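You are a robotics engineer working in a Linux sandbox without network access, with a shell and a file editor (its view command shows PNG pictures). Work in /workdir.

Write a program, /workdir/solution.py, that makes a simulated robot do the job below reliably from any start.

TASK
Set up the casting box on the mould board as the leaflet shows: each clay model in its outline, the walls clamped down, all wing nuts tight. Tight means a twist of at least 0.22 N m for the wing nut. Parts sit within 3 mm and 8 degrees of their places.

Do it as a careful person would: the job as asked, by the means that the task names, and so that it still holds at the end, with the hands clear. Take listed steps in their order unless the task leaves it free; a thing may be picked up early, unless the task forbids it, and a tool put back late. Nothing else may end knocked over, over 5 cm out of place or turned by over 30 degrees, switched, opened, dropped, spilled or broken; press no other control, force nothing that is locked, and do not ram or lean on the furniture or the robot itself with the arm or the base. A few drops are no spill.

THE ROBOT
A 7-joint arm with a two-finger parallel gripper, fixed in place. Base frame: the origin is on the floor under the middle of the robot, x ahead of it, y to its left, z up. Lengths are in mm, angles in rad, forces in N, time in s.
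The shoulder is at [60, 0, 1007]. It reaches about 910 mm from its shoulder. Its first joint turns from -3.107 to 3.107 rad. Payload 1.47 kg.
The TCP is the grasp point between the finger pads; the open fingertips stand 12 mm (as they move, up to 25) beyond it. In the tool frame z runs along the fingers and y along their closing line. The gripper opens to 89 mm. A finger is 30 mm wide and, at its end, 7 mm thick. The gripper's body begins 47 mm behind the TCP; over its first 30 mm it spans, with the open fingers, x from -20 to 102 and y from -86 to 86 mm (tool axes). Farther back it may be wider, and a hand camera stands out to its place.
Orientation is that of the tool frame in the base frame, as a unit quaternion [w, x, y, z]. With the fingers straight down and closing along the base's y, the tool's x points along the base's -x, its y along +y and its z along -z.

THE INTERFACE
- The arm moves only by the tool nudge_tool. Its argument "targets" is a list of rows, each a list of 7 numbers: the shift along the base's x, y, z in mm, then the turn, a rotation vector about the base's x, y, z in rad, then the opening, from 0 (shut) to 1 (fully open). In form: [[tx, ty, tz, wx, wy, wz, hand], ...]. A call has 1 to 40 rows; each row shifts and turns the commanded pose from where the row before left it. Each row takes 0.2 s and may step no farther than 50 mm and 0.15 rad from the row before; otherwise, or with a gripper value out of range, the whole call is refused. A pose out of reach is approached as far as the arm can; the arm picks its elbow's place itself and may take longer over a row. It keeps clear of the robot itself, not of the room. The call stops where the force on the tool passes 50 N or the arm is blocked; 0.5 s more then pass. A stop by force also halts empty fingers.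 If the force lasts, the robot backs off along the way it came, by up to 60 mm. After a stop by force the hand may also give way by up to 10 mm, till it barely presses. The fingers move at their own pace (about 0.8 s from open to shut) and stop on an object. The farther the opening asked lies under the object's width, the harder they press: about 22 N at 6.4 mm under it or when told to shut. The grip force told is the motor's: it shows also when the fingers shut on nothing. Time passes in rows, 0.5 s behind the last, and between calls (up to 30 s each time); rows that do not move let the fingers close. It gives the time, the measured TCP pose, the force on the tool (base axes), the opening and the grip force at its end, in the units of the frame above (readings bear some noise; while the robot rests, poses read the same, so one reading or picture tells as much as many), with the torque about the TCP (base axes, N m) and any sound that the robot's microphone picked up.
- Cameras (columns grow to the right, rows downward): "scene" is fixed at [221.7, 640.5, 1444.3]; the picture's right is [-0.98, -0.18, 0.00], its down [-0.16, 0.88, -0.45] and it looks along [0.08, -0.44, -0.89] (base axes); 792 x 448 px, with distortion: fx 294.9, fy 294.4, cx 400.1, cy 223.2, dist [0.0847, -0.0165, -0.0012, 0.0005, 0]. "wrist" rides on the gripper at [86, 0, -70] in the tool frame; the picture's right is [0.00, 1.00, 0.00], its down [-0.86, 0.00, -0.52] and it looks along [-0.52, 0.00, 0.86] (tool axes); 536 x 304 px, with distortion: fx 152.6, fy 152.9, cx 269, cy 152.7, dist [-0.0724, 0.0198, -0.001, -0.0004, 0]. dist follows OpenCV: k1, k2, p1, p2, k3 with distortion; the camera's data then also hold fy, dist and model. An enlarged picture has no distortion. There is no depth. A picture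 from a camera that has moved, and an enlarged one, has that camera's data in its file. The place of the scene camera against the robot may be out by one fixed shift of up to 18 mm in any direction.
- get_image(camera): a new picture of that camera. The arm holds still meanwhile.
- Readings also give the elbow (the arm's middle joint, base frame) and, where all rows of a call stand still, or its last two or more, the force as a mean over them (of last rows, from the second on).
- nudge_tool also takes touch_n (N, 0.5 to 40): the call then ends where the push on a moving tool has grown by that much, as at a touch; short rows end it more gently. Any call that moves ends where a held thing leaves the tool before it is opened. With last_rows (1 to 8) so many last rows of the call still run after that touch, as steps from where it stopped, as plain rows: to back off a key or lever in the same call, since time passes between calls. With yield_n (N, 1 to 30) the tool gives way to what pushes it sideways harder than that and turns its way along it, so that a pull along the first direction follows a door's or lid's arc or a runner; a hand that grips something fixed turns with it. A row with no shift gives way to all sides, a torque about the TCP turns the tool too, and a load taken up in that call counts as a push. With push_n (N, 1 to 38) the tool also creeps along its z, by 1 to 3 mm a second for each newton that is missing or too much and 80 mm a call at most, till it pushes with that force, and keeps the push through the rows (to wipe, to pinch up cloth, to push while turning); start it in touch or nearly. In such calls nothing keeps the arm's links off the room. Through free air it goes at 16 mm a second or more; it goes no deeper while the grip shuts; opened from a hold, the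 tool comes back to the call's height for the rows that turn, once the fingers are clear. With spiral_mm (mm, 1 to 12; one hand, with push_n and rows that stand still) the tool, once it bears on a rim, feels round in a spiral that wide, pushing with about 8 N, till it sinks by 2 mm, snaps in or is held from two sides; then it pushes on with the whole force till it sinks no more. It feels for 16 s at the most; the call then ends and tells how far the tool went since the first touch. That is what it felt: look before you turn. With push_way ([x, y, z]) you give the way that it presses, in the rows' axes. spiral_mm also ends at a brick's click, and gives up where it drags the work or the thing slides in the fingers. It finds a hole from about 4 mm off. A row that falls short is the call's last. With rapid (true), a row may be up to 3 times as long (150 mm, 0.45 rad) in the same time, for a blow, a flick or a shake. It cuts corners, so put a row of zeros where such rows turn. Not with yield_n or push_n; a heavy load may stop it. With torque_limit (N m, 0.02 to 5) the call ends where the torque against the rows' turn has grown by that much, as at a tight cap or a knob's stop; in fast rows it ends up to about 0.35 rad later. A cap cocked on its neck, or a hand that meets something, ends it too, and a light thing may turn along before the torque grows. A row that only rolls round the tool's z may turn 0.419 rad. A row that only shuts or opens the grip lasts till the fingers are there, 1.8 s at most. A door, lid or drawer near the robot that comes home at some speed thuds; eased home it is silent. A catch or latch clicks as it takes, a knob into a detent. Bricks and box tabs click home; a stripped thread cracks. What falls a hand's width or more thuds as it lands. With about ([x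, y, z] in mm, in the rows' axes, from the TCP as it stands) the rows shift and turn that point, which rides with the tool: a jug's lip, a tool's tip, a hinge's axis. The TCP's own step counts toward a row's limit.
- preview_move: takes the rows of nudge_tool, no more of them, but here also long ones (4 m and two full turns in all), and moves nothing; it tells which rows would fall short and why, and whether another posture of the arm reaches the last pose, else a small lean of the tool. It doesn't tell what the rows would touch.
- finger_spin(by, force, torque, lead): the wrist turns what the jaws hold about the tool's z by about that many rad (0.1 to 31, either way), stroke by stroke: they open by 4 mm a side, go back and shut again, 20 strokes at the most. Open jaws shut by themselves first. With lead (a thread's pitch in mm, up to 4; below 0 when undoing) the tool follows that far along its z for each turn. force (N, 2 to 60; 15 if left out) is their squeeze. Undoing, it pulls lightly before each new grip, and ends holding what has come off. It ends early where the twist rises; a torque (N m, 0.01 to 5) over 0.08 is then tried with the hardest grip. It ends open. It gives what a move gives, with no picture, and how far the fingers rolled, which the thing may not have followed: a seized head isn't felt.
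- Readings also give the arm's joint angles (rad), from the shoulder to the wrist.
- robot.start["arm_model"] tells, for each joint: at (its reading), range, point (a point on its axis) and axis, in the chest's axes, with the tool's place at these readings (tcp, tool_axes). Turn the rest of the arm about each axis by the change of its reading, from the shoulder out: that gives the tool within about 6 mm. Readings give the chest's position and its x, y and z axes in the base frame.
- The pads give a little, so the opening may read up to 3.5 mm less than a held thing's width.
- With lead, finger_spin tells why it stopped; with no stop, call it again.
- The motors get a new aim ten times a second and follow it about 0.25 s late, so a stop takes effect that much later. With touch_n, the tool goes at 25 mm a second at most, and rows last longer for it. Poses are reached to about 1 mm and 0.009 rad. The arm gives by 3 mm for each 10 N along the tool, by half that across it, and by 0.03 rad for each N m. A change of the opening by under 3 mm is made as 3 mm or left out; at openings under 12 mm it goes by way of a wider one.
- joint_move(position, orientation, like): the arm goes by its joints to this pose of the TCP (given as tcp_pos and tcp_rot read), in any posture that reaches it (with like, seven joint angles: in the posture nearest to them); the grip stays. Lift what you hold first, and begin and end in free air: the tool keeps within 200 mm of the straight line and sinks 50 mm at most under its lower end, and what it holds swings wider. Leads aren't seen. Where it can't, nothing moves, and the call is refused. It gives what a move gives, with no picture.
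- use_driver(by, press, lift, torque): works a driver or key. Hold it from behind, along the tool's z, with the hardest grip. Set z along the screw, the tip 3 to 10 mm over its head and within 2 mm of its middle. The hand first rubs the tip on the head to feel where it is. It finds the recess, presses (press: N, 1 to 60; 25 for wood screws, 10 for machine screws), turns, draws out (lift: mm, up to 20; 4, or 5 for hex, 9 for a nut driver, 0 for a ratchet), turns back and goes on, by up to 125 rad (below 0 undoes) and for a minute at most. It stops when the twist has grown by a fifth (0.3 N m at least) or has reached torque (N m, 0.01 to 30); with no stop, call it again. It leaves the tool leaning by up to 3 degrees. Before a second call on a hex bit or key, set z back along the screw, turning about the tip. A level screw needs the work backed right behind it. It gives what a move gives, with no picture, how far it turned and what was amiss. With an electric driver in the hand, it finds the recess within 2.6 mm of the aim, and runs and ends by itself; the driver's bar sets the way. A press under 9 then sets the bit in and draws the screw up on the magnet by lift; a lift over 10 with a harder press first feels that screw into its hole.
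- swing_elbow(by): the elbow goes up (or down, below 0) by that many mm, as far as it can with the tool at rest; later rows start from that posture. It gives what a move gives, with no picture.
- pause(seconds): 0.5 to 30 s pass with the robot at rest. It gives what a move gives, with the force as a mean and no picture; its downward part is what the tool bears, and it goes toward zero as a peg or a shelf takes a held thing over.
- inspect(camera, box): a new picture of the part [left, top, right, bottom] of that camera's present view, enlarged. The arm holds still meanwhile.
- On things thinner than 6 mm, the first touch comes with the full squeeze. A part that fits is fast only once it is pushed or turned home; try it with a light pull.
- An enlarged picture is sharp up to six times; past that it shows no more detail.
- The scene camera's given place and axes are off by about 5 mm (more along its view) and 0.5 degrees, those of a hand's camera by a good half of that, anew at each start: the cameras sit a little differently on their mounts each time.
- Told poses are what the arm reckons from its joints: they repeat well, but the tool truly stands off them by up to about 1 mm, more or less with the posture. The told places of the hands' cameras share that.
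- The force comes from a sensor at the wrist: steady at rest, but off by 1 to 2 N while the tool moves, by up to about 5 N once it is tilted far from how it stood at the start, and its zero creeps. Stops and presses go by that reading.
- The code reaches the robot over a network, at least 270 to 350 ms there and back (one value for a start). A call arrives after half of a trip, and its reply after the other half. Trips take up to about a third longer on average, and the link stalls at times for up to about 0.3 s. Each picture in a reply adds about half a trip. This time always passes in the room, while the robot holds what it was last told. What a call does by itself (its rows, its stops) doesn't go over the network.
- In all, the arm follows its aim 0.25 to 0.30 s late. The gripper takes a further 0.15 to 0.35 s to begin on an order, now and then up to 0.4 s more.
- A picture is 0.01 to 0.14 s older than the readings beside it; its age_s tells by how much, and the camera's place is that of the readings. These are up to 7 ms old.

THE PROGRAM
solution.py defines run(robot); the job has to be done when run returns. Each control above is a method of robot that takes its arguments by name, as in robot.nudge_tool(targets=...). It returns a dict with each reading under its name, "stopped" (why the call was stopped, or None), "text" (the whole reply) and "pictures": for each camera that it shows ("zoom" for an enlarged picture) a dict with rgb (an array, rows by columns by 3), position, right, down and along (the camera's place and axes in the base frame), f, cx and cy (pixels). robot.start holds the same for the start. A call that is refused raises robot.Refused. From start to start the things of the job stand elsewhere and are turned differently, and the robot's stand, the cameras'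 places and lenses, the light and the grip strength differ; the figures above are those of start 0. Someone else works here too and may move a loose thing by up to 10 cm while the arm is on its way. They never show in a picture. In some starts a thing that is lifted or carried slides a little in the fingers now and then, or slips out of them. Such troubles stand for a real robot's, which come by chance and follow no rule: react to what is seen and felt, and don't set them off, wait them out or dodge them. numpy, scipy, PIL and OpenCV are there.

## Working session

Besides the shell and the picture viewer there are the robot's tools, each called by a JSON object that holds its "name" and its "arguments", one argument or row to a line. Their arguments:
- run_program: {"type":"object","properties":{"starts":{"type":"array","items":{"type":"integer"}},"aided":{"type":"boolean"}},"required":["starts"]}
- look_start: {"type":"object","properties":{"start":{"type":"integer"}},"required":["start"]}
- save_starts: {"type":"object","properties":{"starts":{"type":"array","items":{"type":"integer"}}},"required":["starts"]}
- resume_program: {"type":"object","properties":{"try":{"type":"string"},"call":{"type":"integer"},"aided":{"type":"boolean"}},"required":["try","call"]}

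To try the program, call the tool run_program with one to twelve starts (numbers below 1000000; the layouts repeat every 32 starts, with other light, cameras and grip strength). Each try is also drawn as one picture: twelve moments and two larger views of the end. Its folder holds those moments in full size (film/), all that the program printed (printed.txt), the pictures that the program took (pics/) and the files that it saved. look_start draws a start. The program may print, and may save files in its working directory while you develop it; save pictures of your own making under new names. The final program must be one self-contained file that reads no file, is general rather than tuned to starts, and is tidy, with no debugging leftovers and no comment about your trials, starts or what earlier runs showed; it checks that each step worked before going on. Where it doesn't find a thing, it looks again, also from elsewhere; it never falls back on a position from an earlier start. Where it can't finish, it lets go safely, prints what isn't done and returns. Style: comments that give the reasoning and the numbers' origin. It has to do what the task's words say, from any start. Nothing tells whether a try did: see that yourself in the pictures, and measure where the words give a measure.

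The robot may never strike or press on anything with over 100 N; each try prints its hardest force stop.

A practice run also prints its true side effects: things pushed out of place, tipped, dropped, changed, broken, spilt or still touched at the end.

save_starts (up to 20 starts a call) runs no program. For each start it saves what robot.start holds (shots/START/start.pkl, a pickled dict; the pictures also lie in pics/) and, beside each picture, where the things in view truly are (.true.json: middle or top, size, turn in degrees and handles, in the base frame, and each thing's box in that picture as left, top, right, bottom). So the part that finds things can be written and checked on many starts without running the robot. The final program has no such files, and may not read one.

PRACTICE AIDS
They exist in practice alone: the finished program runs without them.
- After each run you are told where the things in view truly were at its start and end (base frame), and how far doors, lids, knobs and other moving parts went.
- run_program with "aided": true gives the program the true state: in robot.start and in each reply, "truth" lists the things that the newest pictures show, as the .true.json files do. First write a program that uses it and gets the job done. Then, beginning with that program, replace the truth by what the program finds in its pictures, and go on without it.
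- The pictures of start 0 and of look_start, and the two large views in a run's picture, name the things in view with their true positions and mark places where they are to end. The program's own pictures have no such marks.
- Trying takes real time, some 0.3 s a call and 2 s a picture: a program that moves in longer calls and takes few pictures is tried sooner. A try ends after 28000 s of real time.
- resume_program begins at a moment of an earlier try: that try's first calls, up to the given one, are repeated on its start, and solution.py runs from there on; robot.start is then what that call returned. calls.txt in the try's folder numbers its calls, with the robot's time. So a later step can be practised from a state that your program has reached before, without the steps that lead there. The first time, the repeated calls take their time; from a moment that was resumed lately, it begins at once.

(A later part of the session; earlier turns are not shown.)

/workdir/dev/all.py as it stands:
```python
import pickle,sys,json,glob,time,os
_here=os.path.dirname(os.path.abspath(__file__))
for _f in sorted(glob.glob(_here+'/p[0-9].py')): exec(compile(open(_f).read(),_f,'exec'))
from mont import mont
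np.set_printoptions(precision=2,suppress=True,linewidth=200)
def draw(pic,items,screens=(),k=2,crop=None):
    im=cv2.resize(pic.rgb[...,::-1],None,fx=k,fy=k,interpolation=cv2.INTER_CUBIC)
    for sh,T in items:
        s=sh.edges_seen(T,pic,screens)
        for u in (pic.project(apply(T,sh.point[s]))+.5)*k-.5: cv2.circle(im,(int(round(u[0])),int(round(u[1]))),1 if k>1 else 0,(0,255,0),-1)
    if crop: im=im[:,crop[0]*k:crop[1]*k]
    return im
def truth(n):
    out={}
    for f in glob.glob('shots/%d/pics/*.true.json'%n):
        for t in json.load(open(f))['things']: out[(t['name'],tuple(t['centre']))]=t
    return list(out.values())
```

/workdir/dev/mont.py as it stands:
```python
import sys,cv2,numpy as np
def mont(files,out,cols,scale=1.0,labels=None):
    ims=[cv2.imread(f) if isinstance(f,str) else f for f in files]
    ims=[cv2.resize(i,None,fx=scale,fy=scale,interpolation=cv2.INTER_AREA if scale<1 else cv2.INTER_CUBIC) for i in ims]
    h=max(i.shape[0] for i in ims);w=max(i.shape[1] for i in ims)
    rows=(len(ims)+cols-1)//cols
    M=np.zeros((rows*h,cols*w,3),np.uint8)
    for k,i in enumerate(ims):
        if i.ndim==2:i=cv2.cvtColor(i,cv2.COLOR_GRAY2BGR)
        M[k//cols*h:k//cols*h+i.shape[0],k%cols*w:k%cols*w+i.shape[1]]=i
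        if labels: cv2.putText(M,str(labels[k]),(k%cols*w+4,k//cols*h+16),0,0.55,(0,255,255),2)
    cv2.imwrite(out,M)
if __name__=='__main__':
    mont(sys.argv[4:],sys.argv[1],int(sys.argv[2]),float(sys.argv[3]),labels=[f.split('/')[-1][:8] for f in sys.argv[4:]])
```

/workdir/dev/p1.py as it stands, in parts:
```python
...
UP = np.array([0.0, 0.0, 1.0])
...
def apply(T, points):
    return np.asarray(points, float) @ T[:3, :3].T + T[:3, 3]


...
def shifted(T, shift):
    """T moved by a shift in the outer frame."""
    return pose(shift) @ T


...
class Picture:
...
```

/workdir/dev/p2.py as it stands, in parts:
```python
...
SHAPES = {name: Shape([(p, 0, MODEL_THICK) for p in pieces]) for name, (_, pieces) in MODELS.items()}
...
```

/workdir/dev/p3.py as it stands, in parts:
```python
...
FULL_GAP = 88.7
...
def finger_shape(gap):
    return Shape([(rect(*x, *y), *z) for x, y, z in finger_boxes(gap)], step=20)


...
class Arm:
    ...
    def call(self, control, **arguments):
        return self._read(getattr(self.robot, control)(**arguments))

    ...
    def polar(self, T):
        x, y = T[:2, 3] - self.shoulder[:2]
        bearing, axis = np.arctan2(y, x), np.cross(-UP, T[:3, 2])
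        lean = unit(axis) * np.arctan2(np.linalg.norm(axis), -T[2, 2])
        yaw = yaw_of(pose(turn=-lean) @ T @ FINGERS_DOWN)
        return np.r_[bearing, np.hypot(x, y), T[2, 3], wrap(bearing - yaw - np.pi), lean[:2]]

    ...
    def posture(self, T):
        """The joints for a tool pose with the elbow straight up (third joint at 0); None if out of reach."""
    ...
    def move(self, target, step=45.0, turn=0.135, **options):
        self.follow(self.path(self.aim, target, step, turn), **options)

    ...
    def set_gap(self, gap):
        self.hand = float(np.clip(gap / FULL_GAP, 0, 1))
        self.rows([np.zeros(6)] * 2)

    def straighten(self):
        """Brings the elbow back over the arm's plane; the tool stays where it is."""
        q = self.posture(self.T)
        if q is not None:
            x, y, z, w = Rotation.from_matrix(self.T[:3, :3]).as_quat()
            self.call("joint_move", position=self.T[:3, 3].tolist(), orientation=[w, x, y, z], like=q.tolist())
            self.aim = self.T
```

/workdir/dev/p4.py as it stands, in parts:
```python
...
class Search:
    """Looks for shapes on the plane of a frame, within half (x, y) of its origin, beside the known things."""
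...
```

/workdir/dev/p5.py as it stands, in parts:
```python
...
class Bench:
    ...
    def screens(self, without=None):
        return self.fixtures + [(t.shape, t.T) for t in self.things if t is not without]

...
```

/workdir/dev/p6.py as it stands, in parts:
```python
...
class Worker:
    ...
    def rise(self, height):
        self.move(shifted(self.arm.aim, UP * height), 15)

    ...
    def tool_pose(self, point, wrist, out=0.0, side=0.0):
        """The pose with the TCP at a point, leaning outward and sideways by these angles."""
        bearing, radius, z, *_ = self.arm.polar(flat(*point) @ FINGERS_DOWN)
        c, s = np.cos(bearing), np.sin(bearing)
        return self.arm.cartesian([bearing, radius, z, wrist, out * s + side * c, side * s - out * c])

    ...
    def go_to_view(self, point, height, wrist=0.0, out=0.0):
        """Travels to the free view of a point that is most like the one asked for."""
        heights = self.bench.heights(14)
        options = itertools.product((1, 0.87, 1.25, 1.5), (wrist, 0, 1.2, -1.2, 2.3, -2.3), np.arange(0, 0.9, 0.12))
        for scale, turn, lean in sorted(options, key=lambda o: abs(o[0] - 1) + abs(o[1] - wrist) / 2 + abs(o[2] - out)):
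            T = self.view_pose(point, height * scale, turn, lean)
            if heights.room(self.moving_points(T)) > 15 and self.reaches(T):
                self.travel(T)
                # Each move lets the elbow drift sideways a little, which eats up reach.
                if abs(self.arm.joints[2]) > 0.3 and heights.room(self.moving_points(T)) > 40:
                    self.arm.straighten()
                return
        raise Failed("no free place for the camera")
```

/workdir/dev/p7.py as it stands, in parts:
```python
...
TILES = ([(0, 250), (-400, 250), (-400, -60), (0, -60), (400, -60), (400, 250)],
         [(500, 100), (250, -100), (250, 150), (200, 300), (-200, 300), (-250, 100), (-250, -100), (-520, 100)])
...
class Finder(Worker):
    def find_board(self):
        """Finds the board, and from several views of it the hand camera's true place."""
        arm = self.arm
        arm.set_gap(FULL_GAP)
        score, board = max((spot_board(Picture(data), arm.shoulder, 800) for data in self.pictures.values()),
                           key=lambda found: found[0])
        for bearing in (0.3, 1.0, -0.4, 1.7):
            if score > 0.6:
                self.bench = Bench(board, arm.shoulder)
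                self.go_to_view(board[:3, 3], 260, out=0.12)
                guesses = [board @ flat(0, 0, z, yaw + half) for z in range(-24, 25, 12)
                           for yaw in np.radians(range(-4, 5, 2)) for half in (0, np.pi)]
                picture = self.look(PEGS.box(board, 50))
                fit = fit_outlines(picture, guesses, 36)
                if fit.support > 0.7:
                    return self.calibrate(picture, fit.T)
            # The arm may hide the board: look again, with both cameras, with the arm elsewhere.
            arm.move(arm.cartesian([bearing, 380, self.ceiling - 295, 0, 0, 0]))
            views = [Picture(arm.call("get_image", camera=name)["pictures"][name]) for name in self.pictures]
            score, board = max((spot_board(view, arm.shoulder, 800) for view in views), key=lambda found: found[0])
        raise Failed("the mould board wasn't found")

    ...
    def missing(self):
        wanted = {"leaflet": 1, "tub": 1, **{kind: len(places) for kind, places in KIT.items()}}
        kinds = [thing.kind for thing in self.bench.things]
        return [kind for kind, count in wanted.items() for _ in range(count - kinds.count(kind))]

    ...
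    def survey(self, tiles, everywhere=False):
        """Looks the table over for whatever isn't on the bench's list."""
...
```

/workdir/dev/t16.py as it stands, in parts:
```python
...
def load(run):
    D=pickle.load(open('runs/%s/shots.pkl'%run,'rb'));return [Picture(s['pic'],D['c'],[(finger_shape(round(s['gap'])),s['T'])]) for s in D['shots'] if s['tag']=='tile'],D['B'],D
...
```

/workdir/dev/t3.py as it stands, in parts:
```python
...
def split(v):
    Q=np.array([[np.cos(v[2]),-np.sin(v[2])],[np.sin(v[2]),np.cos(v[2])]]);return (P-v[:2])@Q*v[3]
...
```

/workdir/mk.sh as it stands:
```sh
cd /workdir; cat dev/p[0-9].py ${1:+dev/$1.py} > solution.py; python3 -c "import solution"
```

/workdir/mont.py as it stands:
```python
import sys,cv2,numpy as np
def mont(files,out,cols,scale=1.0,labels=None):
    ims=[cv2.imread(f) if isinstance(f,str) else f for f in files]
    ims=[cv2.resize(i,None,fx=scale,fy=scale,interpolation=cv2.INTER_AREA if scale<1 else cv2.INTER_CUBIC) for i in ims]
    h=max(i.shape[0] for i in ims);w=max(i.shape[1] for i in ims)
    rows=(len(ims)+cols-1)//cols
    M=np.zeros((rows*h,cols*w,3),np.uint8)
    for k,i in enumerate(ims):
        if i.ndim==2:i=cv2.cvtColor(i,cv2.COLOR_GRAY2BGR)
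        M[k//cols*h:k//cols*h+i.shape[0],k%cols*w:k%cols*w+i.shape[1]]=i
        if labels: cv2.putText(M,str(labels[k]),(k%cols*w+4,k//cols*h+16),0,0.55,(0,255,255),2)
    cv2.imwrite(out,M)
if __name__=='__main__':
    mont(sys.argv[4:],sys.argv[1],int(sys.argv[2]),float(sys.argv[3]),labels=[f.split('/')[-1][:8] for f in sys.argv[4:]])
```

{"name": "run_program", "arguments": {
  "starts": [0,14,4]
}}

```text
start 0: the program crashed; ended at 10 s after 3 calls; force stops 0; side effects: none; picture: runs/015_start0/film.png
truly, at the start (base frame, mm): owl model middle [584.0, 12.0, 749.0], turned 142.0 degrees; bear model middle [745.0, -110.0, 749.0], turned -47.0 degrees; pig model middle [723.0, -30.0, 748.0], turned -159.0 degrees; paw model middle [540.0, 106.0, 748.0], turned 149.0 degrees; heart model middle [720.0, 152.0, 748.0], turned 90.0 degrees; leaf model middle [812.0, 155.0, 748.0], turned 11.0 degrees; long mould wall middle [217.0, 506.0, 772.0], turned -22.0 degrees; short mould wall middle [183.0, 421.0, 772.0], turned -22.0 degrees; clamp bar middle [394.0, 695.0, 746.0], turned -40.0 degrees; long mould wall middle [234.0, 549.0, 772.0], turned -22.0 degrees; short mould wall middle [200.0, 464.0, 772.0], turned -22.0 degrees; clamp bar middle [328.0, 671.0, 746.0], turned -42.0 degrees; thick washer middle [601.0, 162.0, 744.0], turned -74.0 degrees; thick washer middle [631.0, -85.0, 744.0], turned 66.0 degrees; thick washer middle [663.0, 25.0, 744.0], turned -113.0 degrees; thick washer middle [816.0, 2.0, 744.0], turned -112.0 degrees
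truly, at the end (base frame, mm): owl model middle [584.0, 12.0, 749.0], turned 142.0 degrees; bear model middle [745.0, -110.0, 749.0], turned -47.0 degrees; pig model middle [723.0, -30.0, 748.0], turned -159.0 degrees; paw model middle [540.0, 106.0, 748.0], turned 149.0 degrees; heart model middle [720.0, 152.0, 748.0], turned 90.0 degrees; leaf model middle [812.0, 155.0, 748.0], turned 11.0 degrees; long mould wall middle [217.0, 506.0, 772.0], turned -22.0 degrees; short mould wall middle [183.0, 421.0, 772.0], turned -22.0 degrees; clamp bar middle [394.0, 695.0, 746.0], turned -40.0 degrees; long mould wall middle [234.0, 549.0, 772.0], turned -22.0 degrees; short mould wall middle [200.0, 464.0, 772.0], turned -22.0 degrees; clamp bar middle [328.0, 671.0, 746.0], turned -42.0 degrees; thick washer middle [601.0, 162.0, 744.0], turned -74.0 degrees; thick washer middle [631.0, -85.0, 744.0], turned 66.0 degrees; thick washer middle [663.0, 25.0, 744.0], turned -113.0 degrees; thick washer middle [816.0, 2.0, 744.0], turned -112.0 degrees
Traceback (most recent call last):
  File "solution.py", line 1287, in run
    w.find_board();B=w.bench.board;print(len(shots),'cal',w.correction[:3,3],np.degrees(rotvec(w.correction)),B[:3,3],np.degrees(yaw_of(B)));n=len(shots)
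    ~~~~~~~~~~~~^^
  File "solution.py", line 1163, in find_board
    picture = self.look(PEGS.box(board, 50))
  File "solution.py", line 1285, in spy
    pic=look(p);shots.append(dict(rgb=pic.rgb,f=pic.f,centre=pic.centre,told=pic.told,T=w.arm.T,gap=w.arm.gap,q=w.arm.joints));return pic
  File "solution.py", line 1102, in look
    reply = arm.call("inspect", camera="wrist", box=[round(v) for v in (*(middle - half), *(middle + half))])
  File "solution.py", line 557, in call
    return self._read(getattr(self.robot, control)(**arguments))
           ~~~~~~~~~~^^^^^^^^^^^^^^^^^^^^^^^^^^^^^^^^^^^^^^^^^^^
  File "solution.py", line 549, in _read
    w, x, y, z = reply["tcp_rot"]
                 ~~~~~^^^^^^^^^^^
KeyError: 'tcp_rot'

start 14: the program crashed; ended at 1 s after 1 calls; force stops 0; side effects: none; picture: runs/015_start14/film.png
truly, at the start (base frame, mm): owl model middle [472.0, 108.0, 749.0], turned 15.0 degrees; bear model middle [647.0, 85.0, 749.0], turned 45.0 degrees; pig model middle [333.0, 171.0, 748.0], turned -20.0 degrees; paw model middle [843.0, 257.0, 748.0], turned 45.0 degrees; heart model middle [837.0, 150.0, 748.0], turned -89.0 degrees; leaf model middle [570.0, 54.0, 748.0], turned 53.0 degrees; long mould wall middle [130.0, 581.0, 772.0], turned -12.0 degrees; short mould wall middle [110.0, 491.0, 772.0], turned -12.0 degrees; clamp bar middle [413.0, 674.0, 746.0], turned 143.0 degrees; long mould wall middle [139.0, 626.0, 772.0], turned -12.0 degrees; short mould wall middle [120.0, 536.0, 772.0], turned -12.0 degrees; clamp bar middle [286.0, 670.0, 746.0], turned -57.0 degrees; thick washer middle [532.0, 482.0, 744.0], turned -49.0 degrees; thick washer middle [675.0, 393.0, 744.0], turned 121.0 degrees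; thick washer middle [600.0, 155.0, 744.0], turned -104.0 degrees; thick washer middle [494.0, 170.0, 744.0], turned -129.0 degrees
truly, at the end (base frame, mm): owl model middle [472.0, 108.0, 749.0], turned 15.0 degrees; bear model middle [647.0, 85.0, 749.0], turned 45.0 degrees; pig model middle [333.0, 171.0, 748.0], turned -20.0 degrees; paw model middle [843.0, 257.0, 748.0], turned 45.0 degrees; heart model middle [837.0, 150.0, 748.0], turned -89.0 degrees; leaf model middle [570.0, 54.0, 748.0], turned 53.0 degrees; long mould wall middle [130.0, 581.0, 772.0], turned -12.0 degrees; short mould wall middle [110.0, 491.0, 772.0], turned -12.0 degrees; clamp bar middle [413.0, 674.0, 746.0], turned 143.0 degrees; long mould wall middle [139.0, 626.0, 772.0], turned -12.0 degrees; short mould wall middle [120.0, 536.0, 772.0], turned -12.0 degrees; clamp bar middle [286.0, 670.0, 746.0], turned -57.0 degrees; thick washer middle [532.0, 482.0, 744.0], turned -49.0 degrees; thick washer middle [675.0, 393.0, 744.0], turned 121.0 degrees; thick washer middle [600.0, 155.0, 744.0], turned -104.0 degrees; thick washer middle [494.0, 170.0, 744.0], turned -129.0 degrees
Traceback (most recent call last):
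  File "solution.py", line 1287, in run
    w.find_board();B=w.bench.board;print(len(shots),'cal',w.correction[:3,3],np.degrees(rotvec(w.correction)),B[:3,3],np.degrees(yaw_of(B)));n=len(shots)
    ~~~~~~~~~~~~^^
  File "solution.py", line 1160, in find_board
    self.go_to_view(board[:3, 3], 260, out=0.12)
    ~~~~~~~~~~~~~~~^^^^^^^^^^^^^^^^^^^^^^^^^^^^^
  File "solution.py", line 1125, in go_to_view
    self.travel(T)
    ~~~~~~~~~~~^^^
  File "solution.py", line 1057, in travel
    raise Failed("no free way for the hand")
<run_path>.Failed: no free way for the hand

start 4: the program crashed; ended at 10 s after 3 calls; force stops 0; side effects: none; picture: runs/015_start4/film.png
truly, at the start (base frame, mm): owl model middle [258.0, -230.0, 749.0], turned 120.0 degrees; bear model middle [364.0, -260.0, 749.0], turned 51.0 degrees; pig model middle [461.0, -333.0, 748.0], turned 55.0 degrees; paw model middle [501.0, -207.0, 748.0], turned 30.0 degrees; heart model middle [617.0, -362.0, 748.0], turned -94.0 degrees; leaf model middle [227.0, -105.0, 748.0], turned -148.0 degrees; long mould wall middle [312.0, 352.0, 772.0], turned -89.0 degrees; short mould wall middle [220.0, 350.0, 772.0], turned -89.0 degrees; clamp bar middle [434.0, 390.0, 746.0], turned -101.0 degrees; long mould wall middle [358.0, 353.0, 772.0], turned -89.0 degrees; short mould wall middle [266.0, 351.0, 772.0], turned -89.0 degrees; clamp bar middle [564.0, 272.0, 746.0], turned -76.0 degrees; thick washer middle [622.0, 69.0, 744.0], turned -34.0 degrees; thick washer middle [599.0, -103.0, 744.0], turned 72.0 degrees; thick washer middle [374.0, -350.0, 744.0], turned -111.0 degrees; thick washer middle [633.0, -59.0, 744.0], turned -2.0 degrees
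truly, at the end (base frame, mm): owl model middle [258.0, -230.0, 749.0], turned 120.0 degrees; bear model middle [364.0, -260.0, 749.0], turned 51.0 degrees; pig model middle [461.0, -333.0, 748.0], turned 55.0 degrees; paw model middle [501.0, -207.0, 748.0], turned 30.0 degrees; heart model middle [617.0, -362.0, 748.0], turned -94.0 degrees; leaf model middle [227.0, -105.0, 748.0], turned -148.0 degrees; long mould wall middle [312.0, 352.0, 772.0], turned -89.0 degrees; short mould wall middle [220.0, 350.0, 772.0], turned -89.0 degrees; clamp bar middle [434.0, 390.0, 746.0], turned -101.0 degrees; long mould wall middle [358.0, 353.0, 772.0], turned -89.0 degrees; short mould wall middle [266.0, 351.0, 772.0], turned -89.0 degrees; clamp bar middle [564.0, 272.0, 746.0], turned -76.0 degrees; thick washer middle [622.0, 69.0, 744.0], turned -34.0 degrees; thick washer middle [599.0, -103.0, 744.0], turned 72.0 degrees; thick washer middle [374.0, -350.0, 744.0], turned -111.0 degrees; thick washer middle [633.0, -59.0, 744.0], turned -2.0 degrees
Traceback (most recent call last):
  File "solution.py", line 1287, in run
    w.find_board();B=w.bench.board;print(len(shots),'cal',w.correction[:3,3],np.degrees(rotvec(w.correction)),B[:3,3],np.degrees(yaw_of(B)));n=len(shots)
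    ~~~~~~~~~~~~^^
  File "solution.py", line 1163, in find_board
    picture = self.look(PEGS.box(board, 50))
  File "solution.py", line 1285, in spy
    pic=look(p);shots.append(dict(rgb=pic.rgb,f=pic.f,centre=pic.centre,told=pic.told,T=w.arm.T,gap=w.arm.gap,q=w.arm.joints));return pic
  File "solution.py", line 1102, in look
    reply = arm.call("inspect", camera="wrist", box=[round(v) for v in (*(middle - half), *(middle + half))])
  File "solution.py", line 557, in call
    return self._read(getattr(self.robot, control)(**arguments))
           ~~~~~~~~~~^^^^^^^^^^^^^^^^^^^^^^^^^^^^^^^^^^^^^^^^^^^
  File "solution.py", line 549, in _read
    w, x, y, z = reply["tcp_rot"]
                 ~~~~~^^^^^^^^^^^
KeyError: 'tcp_rot'
```

```bash
cd /workdir && python3 - <<'E'
def sub(f,a,b):
    s=open(f).read();assert s.count(a)==1,(f,a,s.count(a));open(f,'w').write(s.replace(a,b))
sub('dev/p6.py','''reply = arm.call("inspect", camera="wrist", box=''','''reply = arm.robot.inspect(camera="wrist", box=''')
sub('dev/p7.py','''arm.call("get_image", camera=name)''','''arm.robot.get_image(camera=name)''')
E
cat > dev/t17.py <<'E'
from all import *
Bs=pickle.load(open('dev/boards.pkl','rb'))
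for n in range(20):
    class R: start=pickle.load(open('shots/%d/start.pkl'%n,'rb'))
    w=Finder(R);a=w.arm
    print(n,a.polar(a.T),a.joints,'ceil',round(w.ceiling),R.start['pictures']['scene']['position'])
E
python3 dev/t17.py
```

```text
0 [   0.51  368.56 1063.7    -2.64   -0.     -0.  ] [ 1.15 -0.44 -0.51  2.13 -0.21  1.41 -2.43] ceil 1384 [ 221.7  640.5 1444.3]
1 [  -0.33  405.16 1051.5     2.81    0.     -0.  ] [-0.78 -0.27  0.39  2.06  0.11  1.34  2.72] ceil 1384 [ 225.1  643.  1443.8]
2 [   0.99  396.73 1058.4    -2.15    0.     -0.  ] [ 0.99 -0.28  0.01  2.07  0.    1.35 -2.15] ceil 1384 [ 224.8  643.6 1443.5]
3 [   0.89  488.02 1098.6    -2.25   -0.      0.  ] [ 0.84  0.04  0.05  1.61 -0.    1.49 -2.25] ceil 1227 [  61.5  641.5 1287.4]
4 [   0.63  484.04 1034.2    -2.51    0.     -0.  ] [ 0.58  0.02  0.04  1.83 -0.    1.3  -2.51] ceil 1385 [  54.1  489.4 1445.2]
5 [  -0.91  347.14 1054.5     2.23    0.     -0.  ] [-0.9  -0.45 -0.    2.22 -0.    1.37  2.24] ceil 1392 [  67.9  645.8 1452.3]
6 [  -0.54  410.04 1054.4     2.6     0.     -0.  ] [-0.7  -0.24  0.14  2.04  0.04  1.34  2.57] ceil 1230 [  66.4 -494.9 1290.5]
7 [   0.44  329.54 1030.6    -2.7     0.     -0.  ] [ 1.07 -0.59 -0.49  2.33 -0.27  1.36 -2.43] ceil 1228 [  65.1  647.1 1288.4]
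8 [   1.54  467.38 1052.2    -1.61    0.     -0.  ] [ 1.51 -0.04  0.02  1.84  0.    1.34 -1.61] ceil 1383 [ 397.2  494.  1443. ]
9 [   0.76  489.   1025.9    -2.38    0.     -0.  ] [ 0.74  0.04  0.03  1.83 -0.    1.28 -2.38] ceil 1229 [  63.5  641.3 1289.2]
10 [  -0.85  393.62 1107.2     2.29   -0.     -0.  ] [-0.83 -0.28 -0.02  1.93 -0.01  1.49  2.29] ceil 1386 [ 398.7  487.9 1445.8]
11 [  -0.04  408.91 1046.5     3.1     0.     -0.  ] [ 1.43 -0.74 -1.07  2.02 -0.63  1.54 -2.62] ceil 1385 [ 218.2  639.3 1444.9]
12 [   0.24  333.2  1056.5    -2.9     0.     -0.  ] [ 1.18 -0.69 -0.67  2.23 -0.41  1.49 -2.48] ceil 1392 [ 237.8 -645.  1452.4]
13 [   0.27  372.42 1076.3    -2.87    0.     -0.  ] [ 1.53 -0.7  -0.88  2.05 -0.52  1.58 -2.37] ceil 1224 [  59.4  646.9 1284.4]
14 [   1.22  382.28 1107.1    -1.92    0.      0.  ] [ 1.23 -0.32 -0.01  1.96 -0.    1.5  -1.92] ceil 1225 [ 394.5  640.1 1285.1]
15 [  -0.54  346.77 1089.8     2.6     0.      0.  ] [-0.63 -0.44  0.07  2.11  0.03  1.47  2.57] ceil 1228 [ 409.  -638.5 1287.7]
16 [   0.42  335.89 1094.3    -2.72    0.      0.  ] [ 1.19 -0.59 -0.55  2.12 -0.29  1.55 -2.41] ceil 1384 [ 399.7  642.  1443.5]
17 [  -0.11  376.25 1129.7     3.03    0.     -0.  ] [-1.57 -0.77  0.9   1.85  0.59  1.79  2.45] ceil 1229 [  62.  -489.3 1289.2]
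18 [   1.08  414.94 1053.3    -2.07   -0.      0.  ] [ 1.08 -0.22 -0.01  2.02 -0.    1.33 -2.07] ceil 1385 [ 389.8  497.9 1444.6]
19 [  -0.78  489.55 1055.5     2.36   -0.      0.  ] [-1.26  0.04  0.49  1.75 -0.02  1.36  2.38] ceil 1387 [ 230.1  489.8 1447.4]
```

```bash
cd /workdir && python3 - <<'E'
def sub(f,a,b):
    s=open(f).read();assert s.count(a)==1,(f,a,s.count(a));open(f,'w').write(s.replace(a,b))
s=open('dev/p3.py').read();i=s.index('    def straighten')
open('dev/p3.py','w').write(s[:i]+'''    def straighten(self, target):
        """Goes to target by the joints, ending with the elbow over the arm's plane."""
        q = self.posture(target)
        if q is not None:
            x, y, z, w = Rotation.from_matrix(target[:3, :3]).as_quat()
            self.call("joint_move", position=target[:3, 3].tolist(), orientation=[w, x, y, z], like=q.tolist())
            self.aim = self.T
''')
sub('dev/p6.py','self.arm.straighten()','self.arm.straighten(T)')
sub('dev/p7.py','''        arm.set_gap(FULL_GAP)
        score''','''        arm.set_gap(FULL_GAP)
        # The arm may start above the ceiling, with its wrist at the end stop and its elbow to one side.
        height = min(arm.T[2, 3], self.ceiling - 295)
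        self.rise(height - arm.T[2, 3])
        arm.straighten(self.tool_pose(arm.T[:3, 3], 0))
        score''')
sub('dev/p7.py','self.ceiling - 295, 0, 0, 0]','height, 0, 0, 0]')
sub('dev/p6.py','''        self.move(shifted(self.arm.aim, UP * height), 15)''','''        self.move(shifted(self.arm.aim, UP * height), 15 if self.held else 30)''')
E
sh mk.sh e7
```

```text
(no output)
```

{"name": "run_program", "arguments": {
  "starts": [11,14]
}}

```text
start 11: the program ran to its end; ended at 77 s after 34 calls; force stops 0; side effects: none; picture: runs/016_start11/film.png
truly, at the start (base frame, mm): owl model middle [652.0, 389.0, 749.0], turned -133.0 degrees; bear model middle [410.0, 136.0, 749.0], turned 111.0 degrees; pig model middle [517.0, 249.0, 748.0], turned 135.0 degrees; paw model middle [692.0, 255.0, 748.0], turned -106.0 degrees; heart model middle [240.0, 294.0, 748.0], turned 166.0 degrees; leaf model middle [475.0, 95.0, 748.0], turned 167.0 degrees; long mould wall middle [46.0, 644.0, 772.0], turned -48.0 degrees; short mould wall middle [-23.0, 583.0, 772.0], turned -48.0 degrees; clamp bar middle [137.0, 731.0, 746.0], turned 142.0 degrees; long mould wall middle [80.0, 675.0, 772.0], turned -48.0 degrees; short mould wall middle [11.0, 614.0, 772.0], turned -48.0 degrees; clamp bar middle [325.0, 715.0, 746.0], turned -47.0 degrees; thick washer middle [655.0, 61.0, 744.0], turned 28.0 degrees; thick washer middle [443.0, 591.0, 744.0], turned -7.0 degrees; thick washer middle [713.0, 347.0, 744.0], turned -121.0 degrees; thick washer middle [575.0, 78.0, 744.0], turned -119.0 degrees
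truly, at the end (base frame, mm): owl model middle [652.0, 389.0, 749.0], turned -133.0 degrees; bear model middle [410.0, 136.0, 749.0], turned 111.0 degrees; pig model middle [517.0, 249.0, 748.0], turned 135.0 degrees; paw model middle [692.0, 255.0, 748.0], turned -106.0 degrees; heart model middle [240.0, 294.0, 748.0], turned 166.0 degrees; leaf model middle [475.0, 95.0, 748.0], turned 167.0 degrees; long mould wall middle [46.0, 644.0, 772.0], turned -48.0 degrees; short mould wall middle [-23.0, 583.0, 772.0], turned -48.0 degrees; clamp bar middle [137.0, 731.0, 746.0], turned 142.0 degrees; long mould wall middle [80.0, 675.0, 772.0], turned -48.0 degrees; short mould wall middle [11.0, 614.0, 772.0], turned -48.0 degrees; clamp bar middle [325.0, 715.0, 746.0], turned -47.0 degrees; thick washer middle [655.0, 61.0, 744.0], turned 28.0 degrees; thick washer middle [443.0, 591.0, 744.0], turned -7.0 degrees; thick washer middle [713.0, 347.0, 744.0], turned -121.0 degrees; thick washer middle [575.0, 78.0, 744.0], turned -119.0 degrees
8 cal [-0.15  1.53 -5.89] [-0.35 -0.02 -0.19] [311.41 452.6  758.07] -45.10645431129305
['short wall', 'washer', 'washer', 'nut']
leaflet [538.   740.27 874.54] -41.4; tub [862.31 436.72 795.11] -41.0; long wall [ 46.69 644.07 772.08] 131.7; long wall [ 81.23 674.63 771.84] 131.9; short wall [-22.02 582.87 771.9 ] 131.6; bar [137.49 730.77 745.69] -37.8; bar [326.13 714.   745.74] 133.2; leaf [474.54  94.98 746.17] -12.7; heart [240.14 294.06 746.15] 165.4; pig [516.59 248.91 746.32] 136.0; paw [691.98 255.09 746.3 ] -105.5; owl [651.81 388.36 746.3 ] -132.9; bear [410.82 136.42 746.04] 112.2; nut [551.88 487.02 748.2 ] 101.4; nut [414.9  246.77 748.23] -88.4; nut [557.79 143.68 747.91] -25.6; washer [654.94  59.93 744.03] -49.9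; washer [574.86  77.73 744.09] -30.4;

start 14: the program ran to its end; ended at 66 s after 27 calls; force stops 0; side effects: none; picture: runs/016_start14/film.png
truly, at the start (base frame, mm): owl model middle [472.0, 108.0, 749.0], turned 15.0 degrees; bear model middle [647.0, 85.0, 749.0], turned 45.0 degrees; pig model middle [333.0, 171.0, 748.0], turned -20.0 degrees; paw model middle [843.0, 257.0, 748.0], turned 45.0 degrees; heart model middle [837.0, 150.0, 748.0], turned -89.0 degrees; leaf model middle [570.0, 54.0, 748.0], turned 53.0 degrees; long mould wall middle [130.0, 581.0, 772.0], turned -12.0 degrees; short mould wall middle [110.0, 491.0, 772.0], turned -12.0 degrees; clamp bar middle [413.0, 674.0, 746.0], turned 143.0 degrees; long mould wall middle [139.0, 626.0, 772.0], turned -12.0 degrees; short mould wall middle [120.0, 536.0, 772.0], turned -12.0 degrees; clamp bar middle [286.0, 670.0, 746.0], turned -57.0 degrees; thick washer middle [532.0, 482.0, 744.0], turned -49.0 degrees; thick washer middle [675.0, 393.0, 744.0], turned 121.0 degrees; thick washer middle [600.0, 155.0, 744.0], turned -104.0 degrees; thick washer middle [494.0, 170.0, 744.0], turned -129.0 degrees
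truly, at the end (base frame, mm): owl model middle [472.0, 108.0, 749.0], turned 15.0 degrees; bear model middle [647.0, 85.0, 749.0], turned 45.0 degrees; pig model middle [333.0, 171.0, 748.0], turned -20.0 degrees; paw model middle [843.0, 257.0, 748.0], turned 45.0 degrees; heart model middle [837.0, 150.0, 748.0], turned -89.0 degrees; leaf model middle [570.0, 54.0, 748.0], turned 53.0 degrees; long mould wall middle [130.0, 581.0, 772.0], turned -12.0 degrees; short mould wall middle [110.0, 491.0, 772.0], turned -12.0 degrees; clamp bar middle [413.0, 674.0, 746.0], turned 143.0 degrees; long mould wall middle [139.0, 626.0, 772.0], turned -12.0 degrees; short mould wall middle [120.0, 536.0, 772.0], turned -12.0 degrees; clamp bar middle [286.0, 670.0, 746.0], turned -57.0 degrees; thick washer middle [532.0, 482.0, 744.0], turned -49.0 degrees; thick washer middle [675.0, 393.0, 744.0], turned 121.0 degrees; thick washer middle [600.0, 155.0, 744.0], turned -104.0 degrees; thick washer middle [494.0, 170.0, 744.0], turned -129.0 degrees
6 cal [-1.35  0.27  0.18] [ 0.14  0.15 -0.37] [416.62 347.05 758.14] -44.91799320345463
['short wall', 'nut']
leaflet [695.75 601.23 874.63] 134.7; tub [968.81 332.54 795.18] -44.1; long wall [138.87 625.61 771.44] -11.9; long wall [129.23 580.74 771.56] -12.0; short wall [118.85 527.22 771.93] -12.1; bar [285.78 669.63 745.95] 123.0; bar [412.58 674.52 745.9 ] -36.5; leaf [569.7   54.45 746.05] 52.9; bear [646.61  85.25 745.99] 45.7; heart [837.16 151.09 746.17] -89.0; owl [471.62 109.06 746.19] 15.1; paw [842.63 257.51 746.36] 45.1; pig [333.17 171.11 746.12] -20.4; nut [612.49 -59.04 748.05] 99.2; nut [614.75 410.7  748.16] -141.9; nut [658.51 221.84 748.1 ] -127.2; washer [674.47 393.49 744.15] -46.8; washer [493.92 170.28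 744.14] -44.4; washer [599.31 155.57 744.15] -41.7; washer [531.11 482.81 744.15] -38.3;
```

```bash
cd /workdir && cat > dev/sv.py <<'E'
from all import *
def pic_of(s,c):
    T=s['told'];d=dict(rgb=s['rgb'],f=s['f'][0],fy=s['f'][1],cx=s['centre'][0]+.5,cy=s['centre'][1]+.5,right=T[:3,0],down=T[:3,1],along=T[:3,2],position=T[:3,3])
    return Picture(d,c,[(finger_shape(round(s['gap']+2)),s['T'])])
def load(run):
    D=pickle.load(open('runs/%s/shots.pkl'%run,'rb'));n=int(run.split('start')[1])
    class R: start=pickle.load(open('shots/%d/start.pkl'%(n if n<20 else 0),'rb'))
    w=Finder(R);w.bench=Bench(D['B'],w.arm.shoulder);w.correction=D['c']
    return w,[pic_of(s,D['c']) for s in D['shots'][D['n']:]],D
def resurvey(w,P):
    it=iter(P);w.go_to_view=lambda *a,**k:None;w.look=lambda p:next(it);w.survey(TILES[0])
if __name__=='__main__':
    for run in sys.argv[1:]:
        w,P,D=load(run);t=time.time();resurvey(w,P);print(run,'%.0fs'%(time.time()-t),w.missing())
        mont([draw(p,[(t.shape,t.T) for t in w.bench.things],w.bench.screens(),k=1) for p in P],'pics/sv_%s.png'%run,2,1.4)
E
python3 dev/sv.py 016_start11 016_start14
```

```text
016_start11 15s ['short wall', 'washer', 'washer', 'nut']
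016_start14 15s ['short wall', 'nut']
```

View /workdir/pics/sv_016_start11.png

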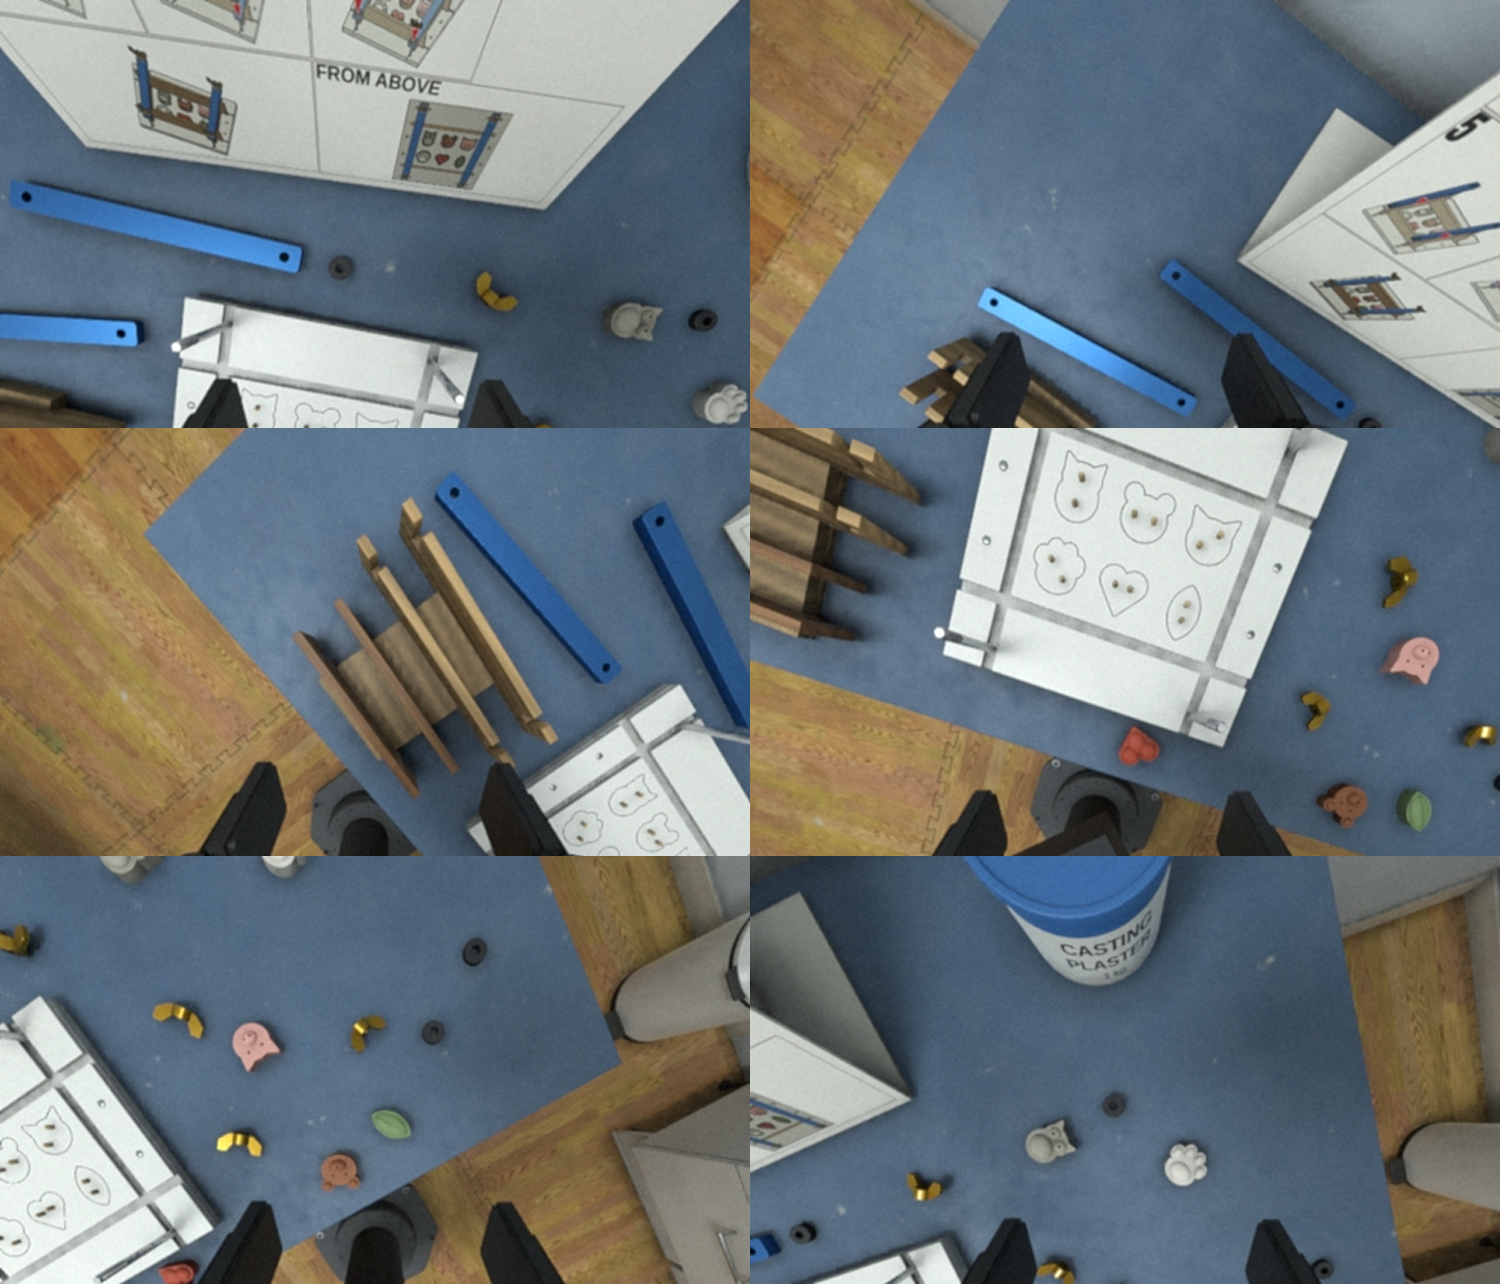

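```bash
cd /workdir && sed -i 's/,w.bench.screens(),k=1)/,w.bench.fixtures,k=1)/' dev/sv.py && cat > dev/t18.py <<'E'
from sv import *
for run in sys.argv[1:]:
    w,P,D=load(run);tr=truth(int(run.split('start')[1]))
    f0=Search.find
    def spy(s,kind,keep,tilt=.003):
        fits=f0(s,kind,keep,tilt);o=[]
        for f in sorted(fits,key=lambda f:-f.support-f.score/2)[:9]:
            c=apply(f.T,SHAPES[kind].middle);near=min(tr,key=lambda t:np.linalg.norm(np.array(t['centre'])[:2]-c[:2]));d=np.linalg.norm(np.array(near['centre'])[:2]-c[:2])
            o.append('%.2f/%.2f %s'%(f.support,f.score,'%s:%.1f'%(near['name'][:7],d) if d<20 else c[:2].round()))
        print(kind,'|'.join(o[:9 if kind in('nut','washer') else 4]));return fits
    Search.find=spy;resurvey(w,P);Search.find=f0
E
python3 dev/t18.py 016_start11 016_start14
```

```text
leaflet 0.67/0.49 [538. 740.]|0.66/0.41 [-41. 655.]|0.30/0.39 [601. 810.]|0.19/0.33 [547. 860.]
tub 0.66/0.32 [862. 437.]|0.22/0.22 [-130.  937.]|0.20/0.23 [196. 632.]|0.15/0.21 [-275.  789.]
long wall 0.89/0.71 long mo:0.7|0.82/0.53 [ 67. 622.]|0.71/0.72 long mo:1.3|0.68/0.55 [ 26. 667.]
short wall 0.82/0.64 short m:1.0|0.77/0.64 [362. 466.]|0.74/0.63 [275. 378.]|0.73/0.63 [246. 407.]
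bar 0.85/0.73 clamp b:0.5|0.87/0.70 clamp b:1.5|0.71/0.47 [163. 711.]|0.67/0.48 [113. 750.]
bear 0.70/0.59 bear mo:0.9|0.60/0.60 pig mod:0.9|0.50/0.43 paw mod:1.5|0.51/0.37 owl mod:3.1
heart 0.88/0.65 heart m:0.2|0.47/0.41 pig mod:9.0|0.43/0.46 heart m:6.7|0.41/0.45 pig mod:6.7
leaf 0.95/0.65 leaf mo:0.5|0.53/0.44 paw mod:3.1|0.44/0.47 [556. 144.]|0.41/0.46 pig mod:6.0
owl 0.79/0.66 owl mod:0.7|0.54/0.41 paw mod:2.0|0.43/0.46 pig mod:3.7|0.41/0.44 pig mod:3.9
paw 0.82/0.65 paw mod:0.1|0.58/0.39 owl mod:3.3|0.46/0.45 bear mo:0.2|0.36/0.45 pig mod:0.7
pig 0.80/0.72 pig mod:0.4|0.67/0.51 bear mo:0.8|0.57/0.40 owl mod:4.1|0.39/0.39 heart m:6.0
nut 0.84/0.47 [552. 487.]|0.82/0.45 [415. 247.]|0.68/0.48 [558. 144.]|0.63/0.44 [523. 324.]|0.57/0.47 [558. 143.]|0.54/0.42 [551. 489.]|0.43/0.40 [523. 324.]|0.42/0.39 [177. 250.]|0.40/0.43 [414. 245.]
washer 0.89/0.53 thick w:1.1|0.77/0.48 thick w:0.3|0.64/0.59 thick w:0.3|0.63/0.54 thick w:0.5|0.55/0.26 thick w:7.9|0.43/0.25 [787.  61.]|0.42/0.28 [136. 554.]|0.41/0.24 [155. 313.]|0.40/0.25 [779.  52.]
leaflet 0.68/0.38 [ 62. 549.]|0.65/0.35 [622.  -9.]|0.55/0.50 [696. 601.]|0.40/0.34 [742. 554.]
tub 0.63/0.32 [969. 333.]|0.26/0.20 [ 768. -228.]|0.19/0.21 [-21. 833.]|0.16/0.21 [1010.  377.]
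long wall 0.76/0.72 long mo:0.4|0.75/0.71 long mo:0.8|0.58/0.52 [377. 276.]|0.56/0.56 [109. 631.]
short wall 0.79/0.66 [375. 278.]|0.74/0.66 [347. 305.]|0.54/0.69 short m:8.9|0.47/0.63 [ 91. 533.]
bar 0.99/0.74 clamp b:0.4|0.75/0.68 clamp b:0.7|0.76/0.47 [303. 642.]|0.73/0.47 [266. 701.]
bear 0.97/0.64 bear mo:0.5|0.71/0.59 pig mod:0.8|0.63/0.46 paw mod:6.3|0.55/0.43 paw mod:1.6
heart 0.95/0.67 heart m:1.1|0.57/0.46 heart m:6.6|0.56/0.41 bear mo:12.1|0.49/0.45 pig mod:7.9
leaf 0.97/0.64 leaf mo:0.5|0.54/0.47 paw mod:6.3|0.52/0.50 [615. -58.]|0.46/0.47 heart m:8.2
owl 0.93/0.68 owl mod:1.1|0.57/0.44 pig mod:4.7|0.58/0.40 bear mo:4.7|0.56/0.41 paw mod:3.1
paw 0.88/0.69 paw mod:0.6|0.63/0.44 bear mo:1.5|0.56/0.39 owl mod:2.4|0.48/0.42 pig mod:1.6
pig 0.83/0.74 pig mod:0.2|0.72/0.55 bear mo:0.1|0.54/0.37 paw mod:6.7|0.49/0.40 owl mod:3.4
nut 0.86/0.56 [612. -59.]|0.75/0.45 [615. 411.]|0.73/0.45 [659. 222.]|0.64/0.57 [612. -58.]|0.57/0.36 [620. -68.]|0.53/0.42 [615. 410.]|0.50/0.35 [244. 202.]|0.46/0.42 [661. 224.]|0.46/0.32 [605. -66.]
washer 0.95/0.57 thick w:0.7|0.90/0.59 thick w:0.3|0.89/0.60 thick w:0.9|0.73/0.61 thick w:1.2|0.48/0.34 thick w:9.0|0.46/0.22 [236. 225.]|0.43/0.23 thick w:4.2|0.45/0.20 [ -1. 796.]|0.37/0.35 thick w:5.9
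```

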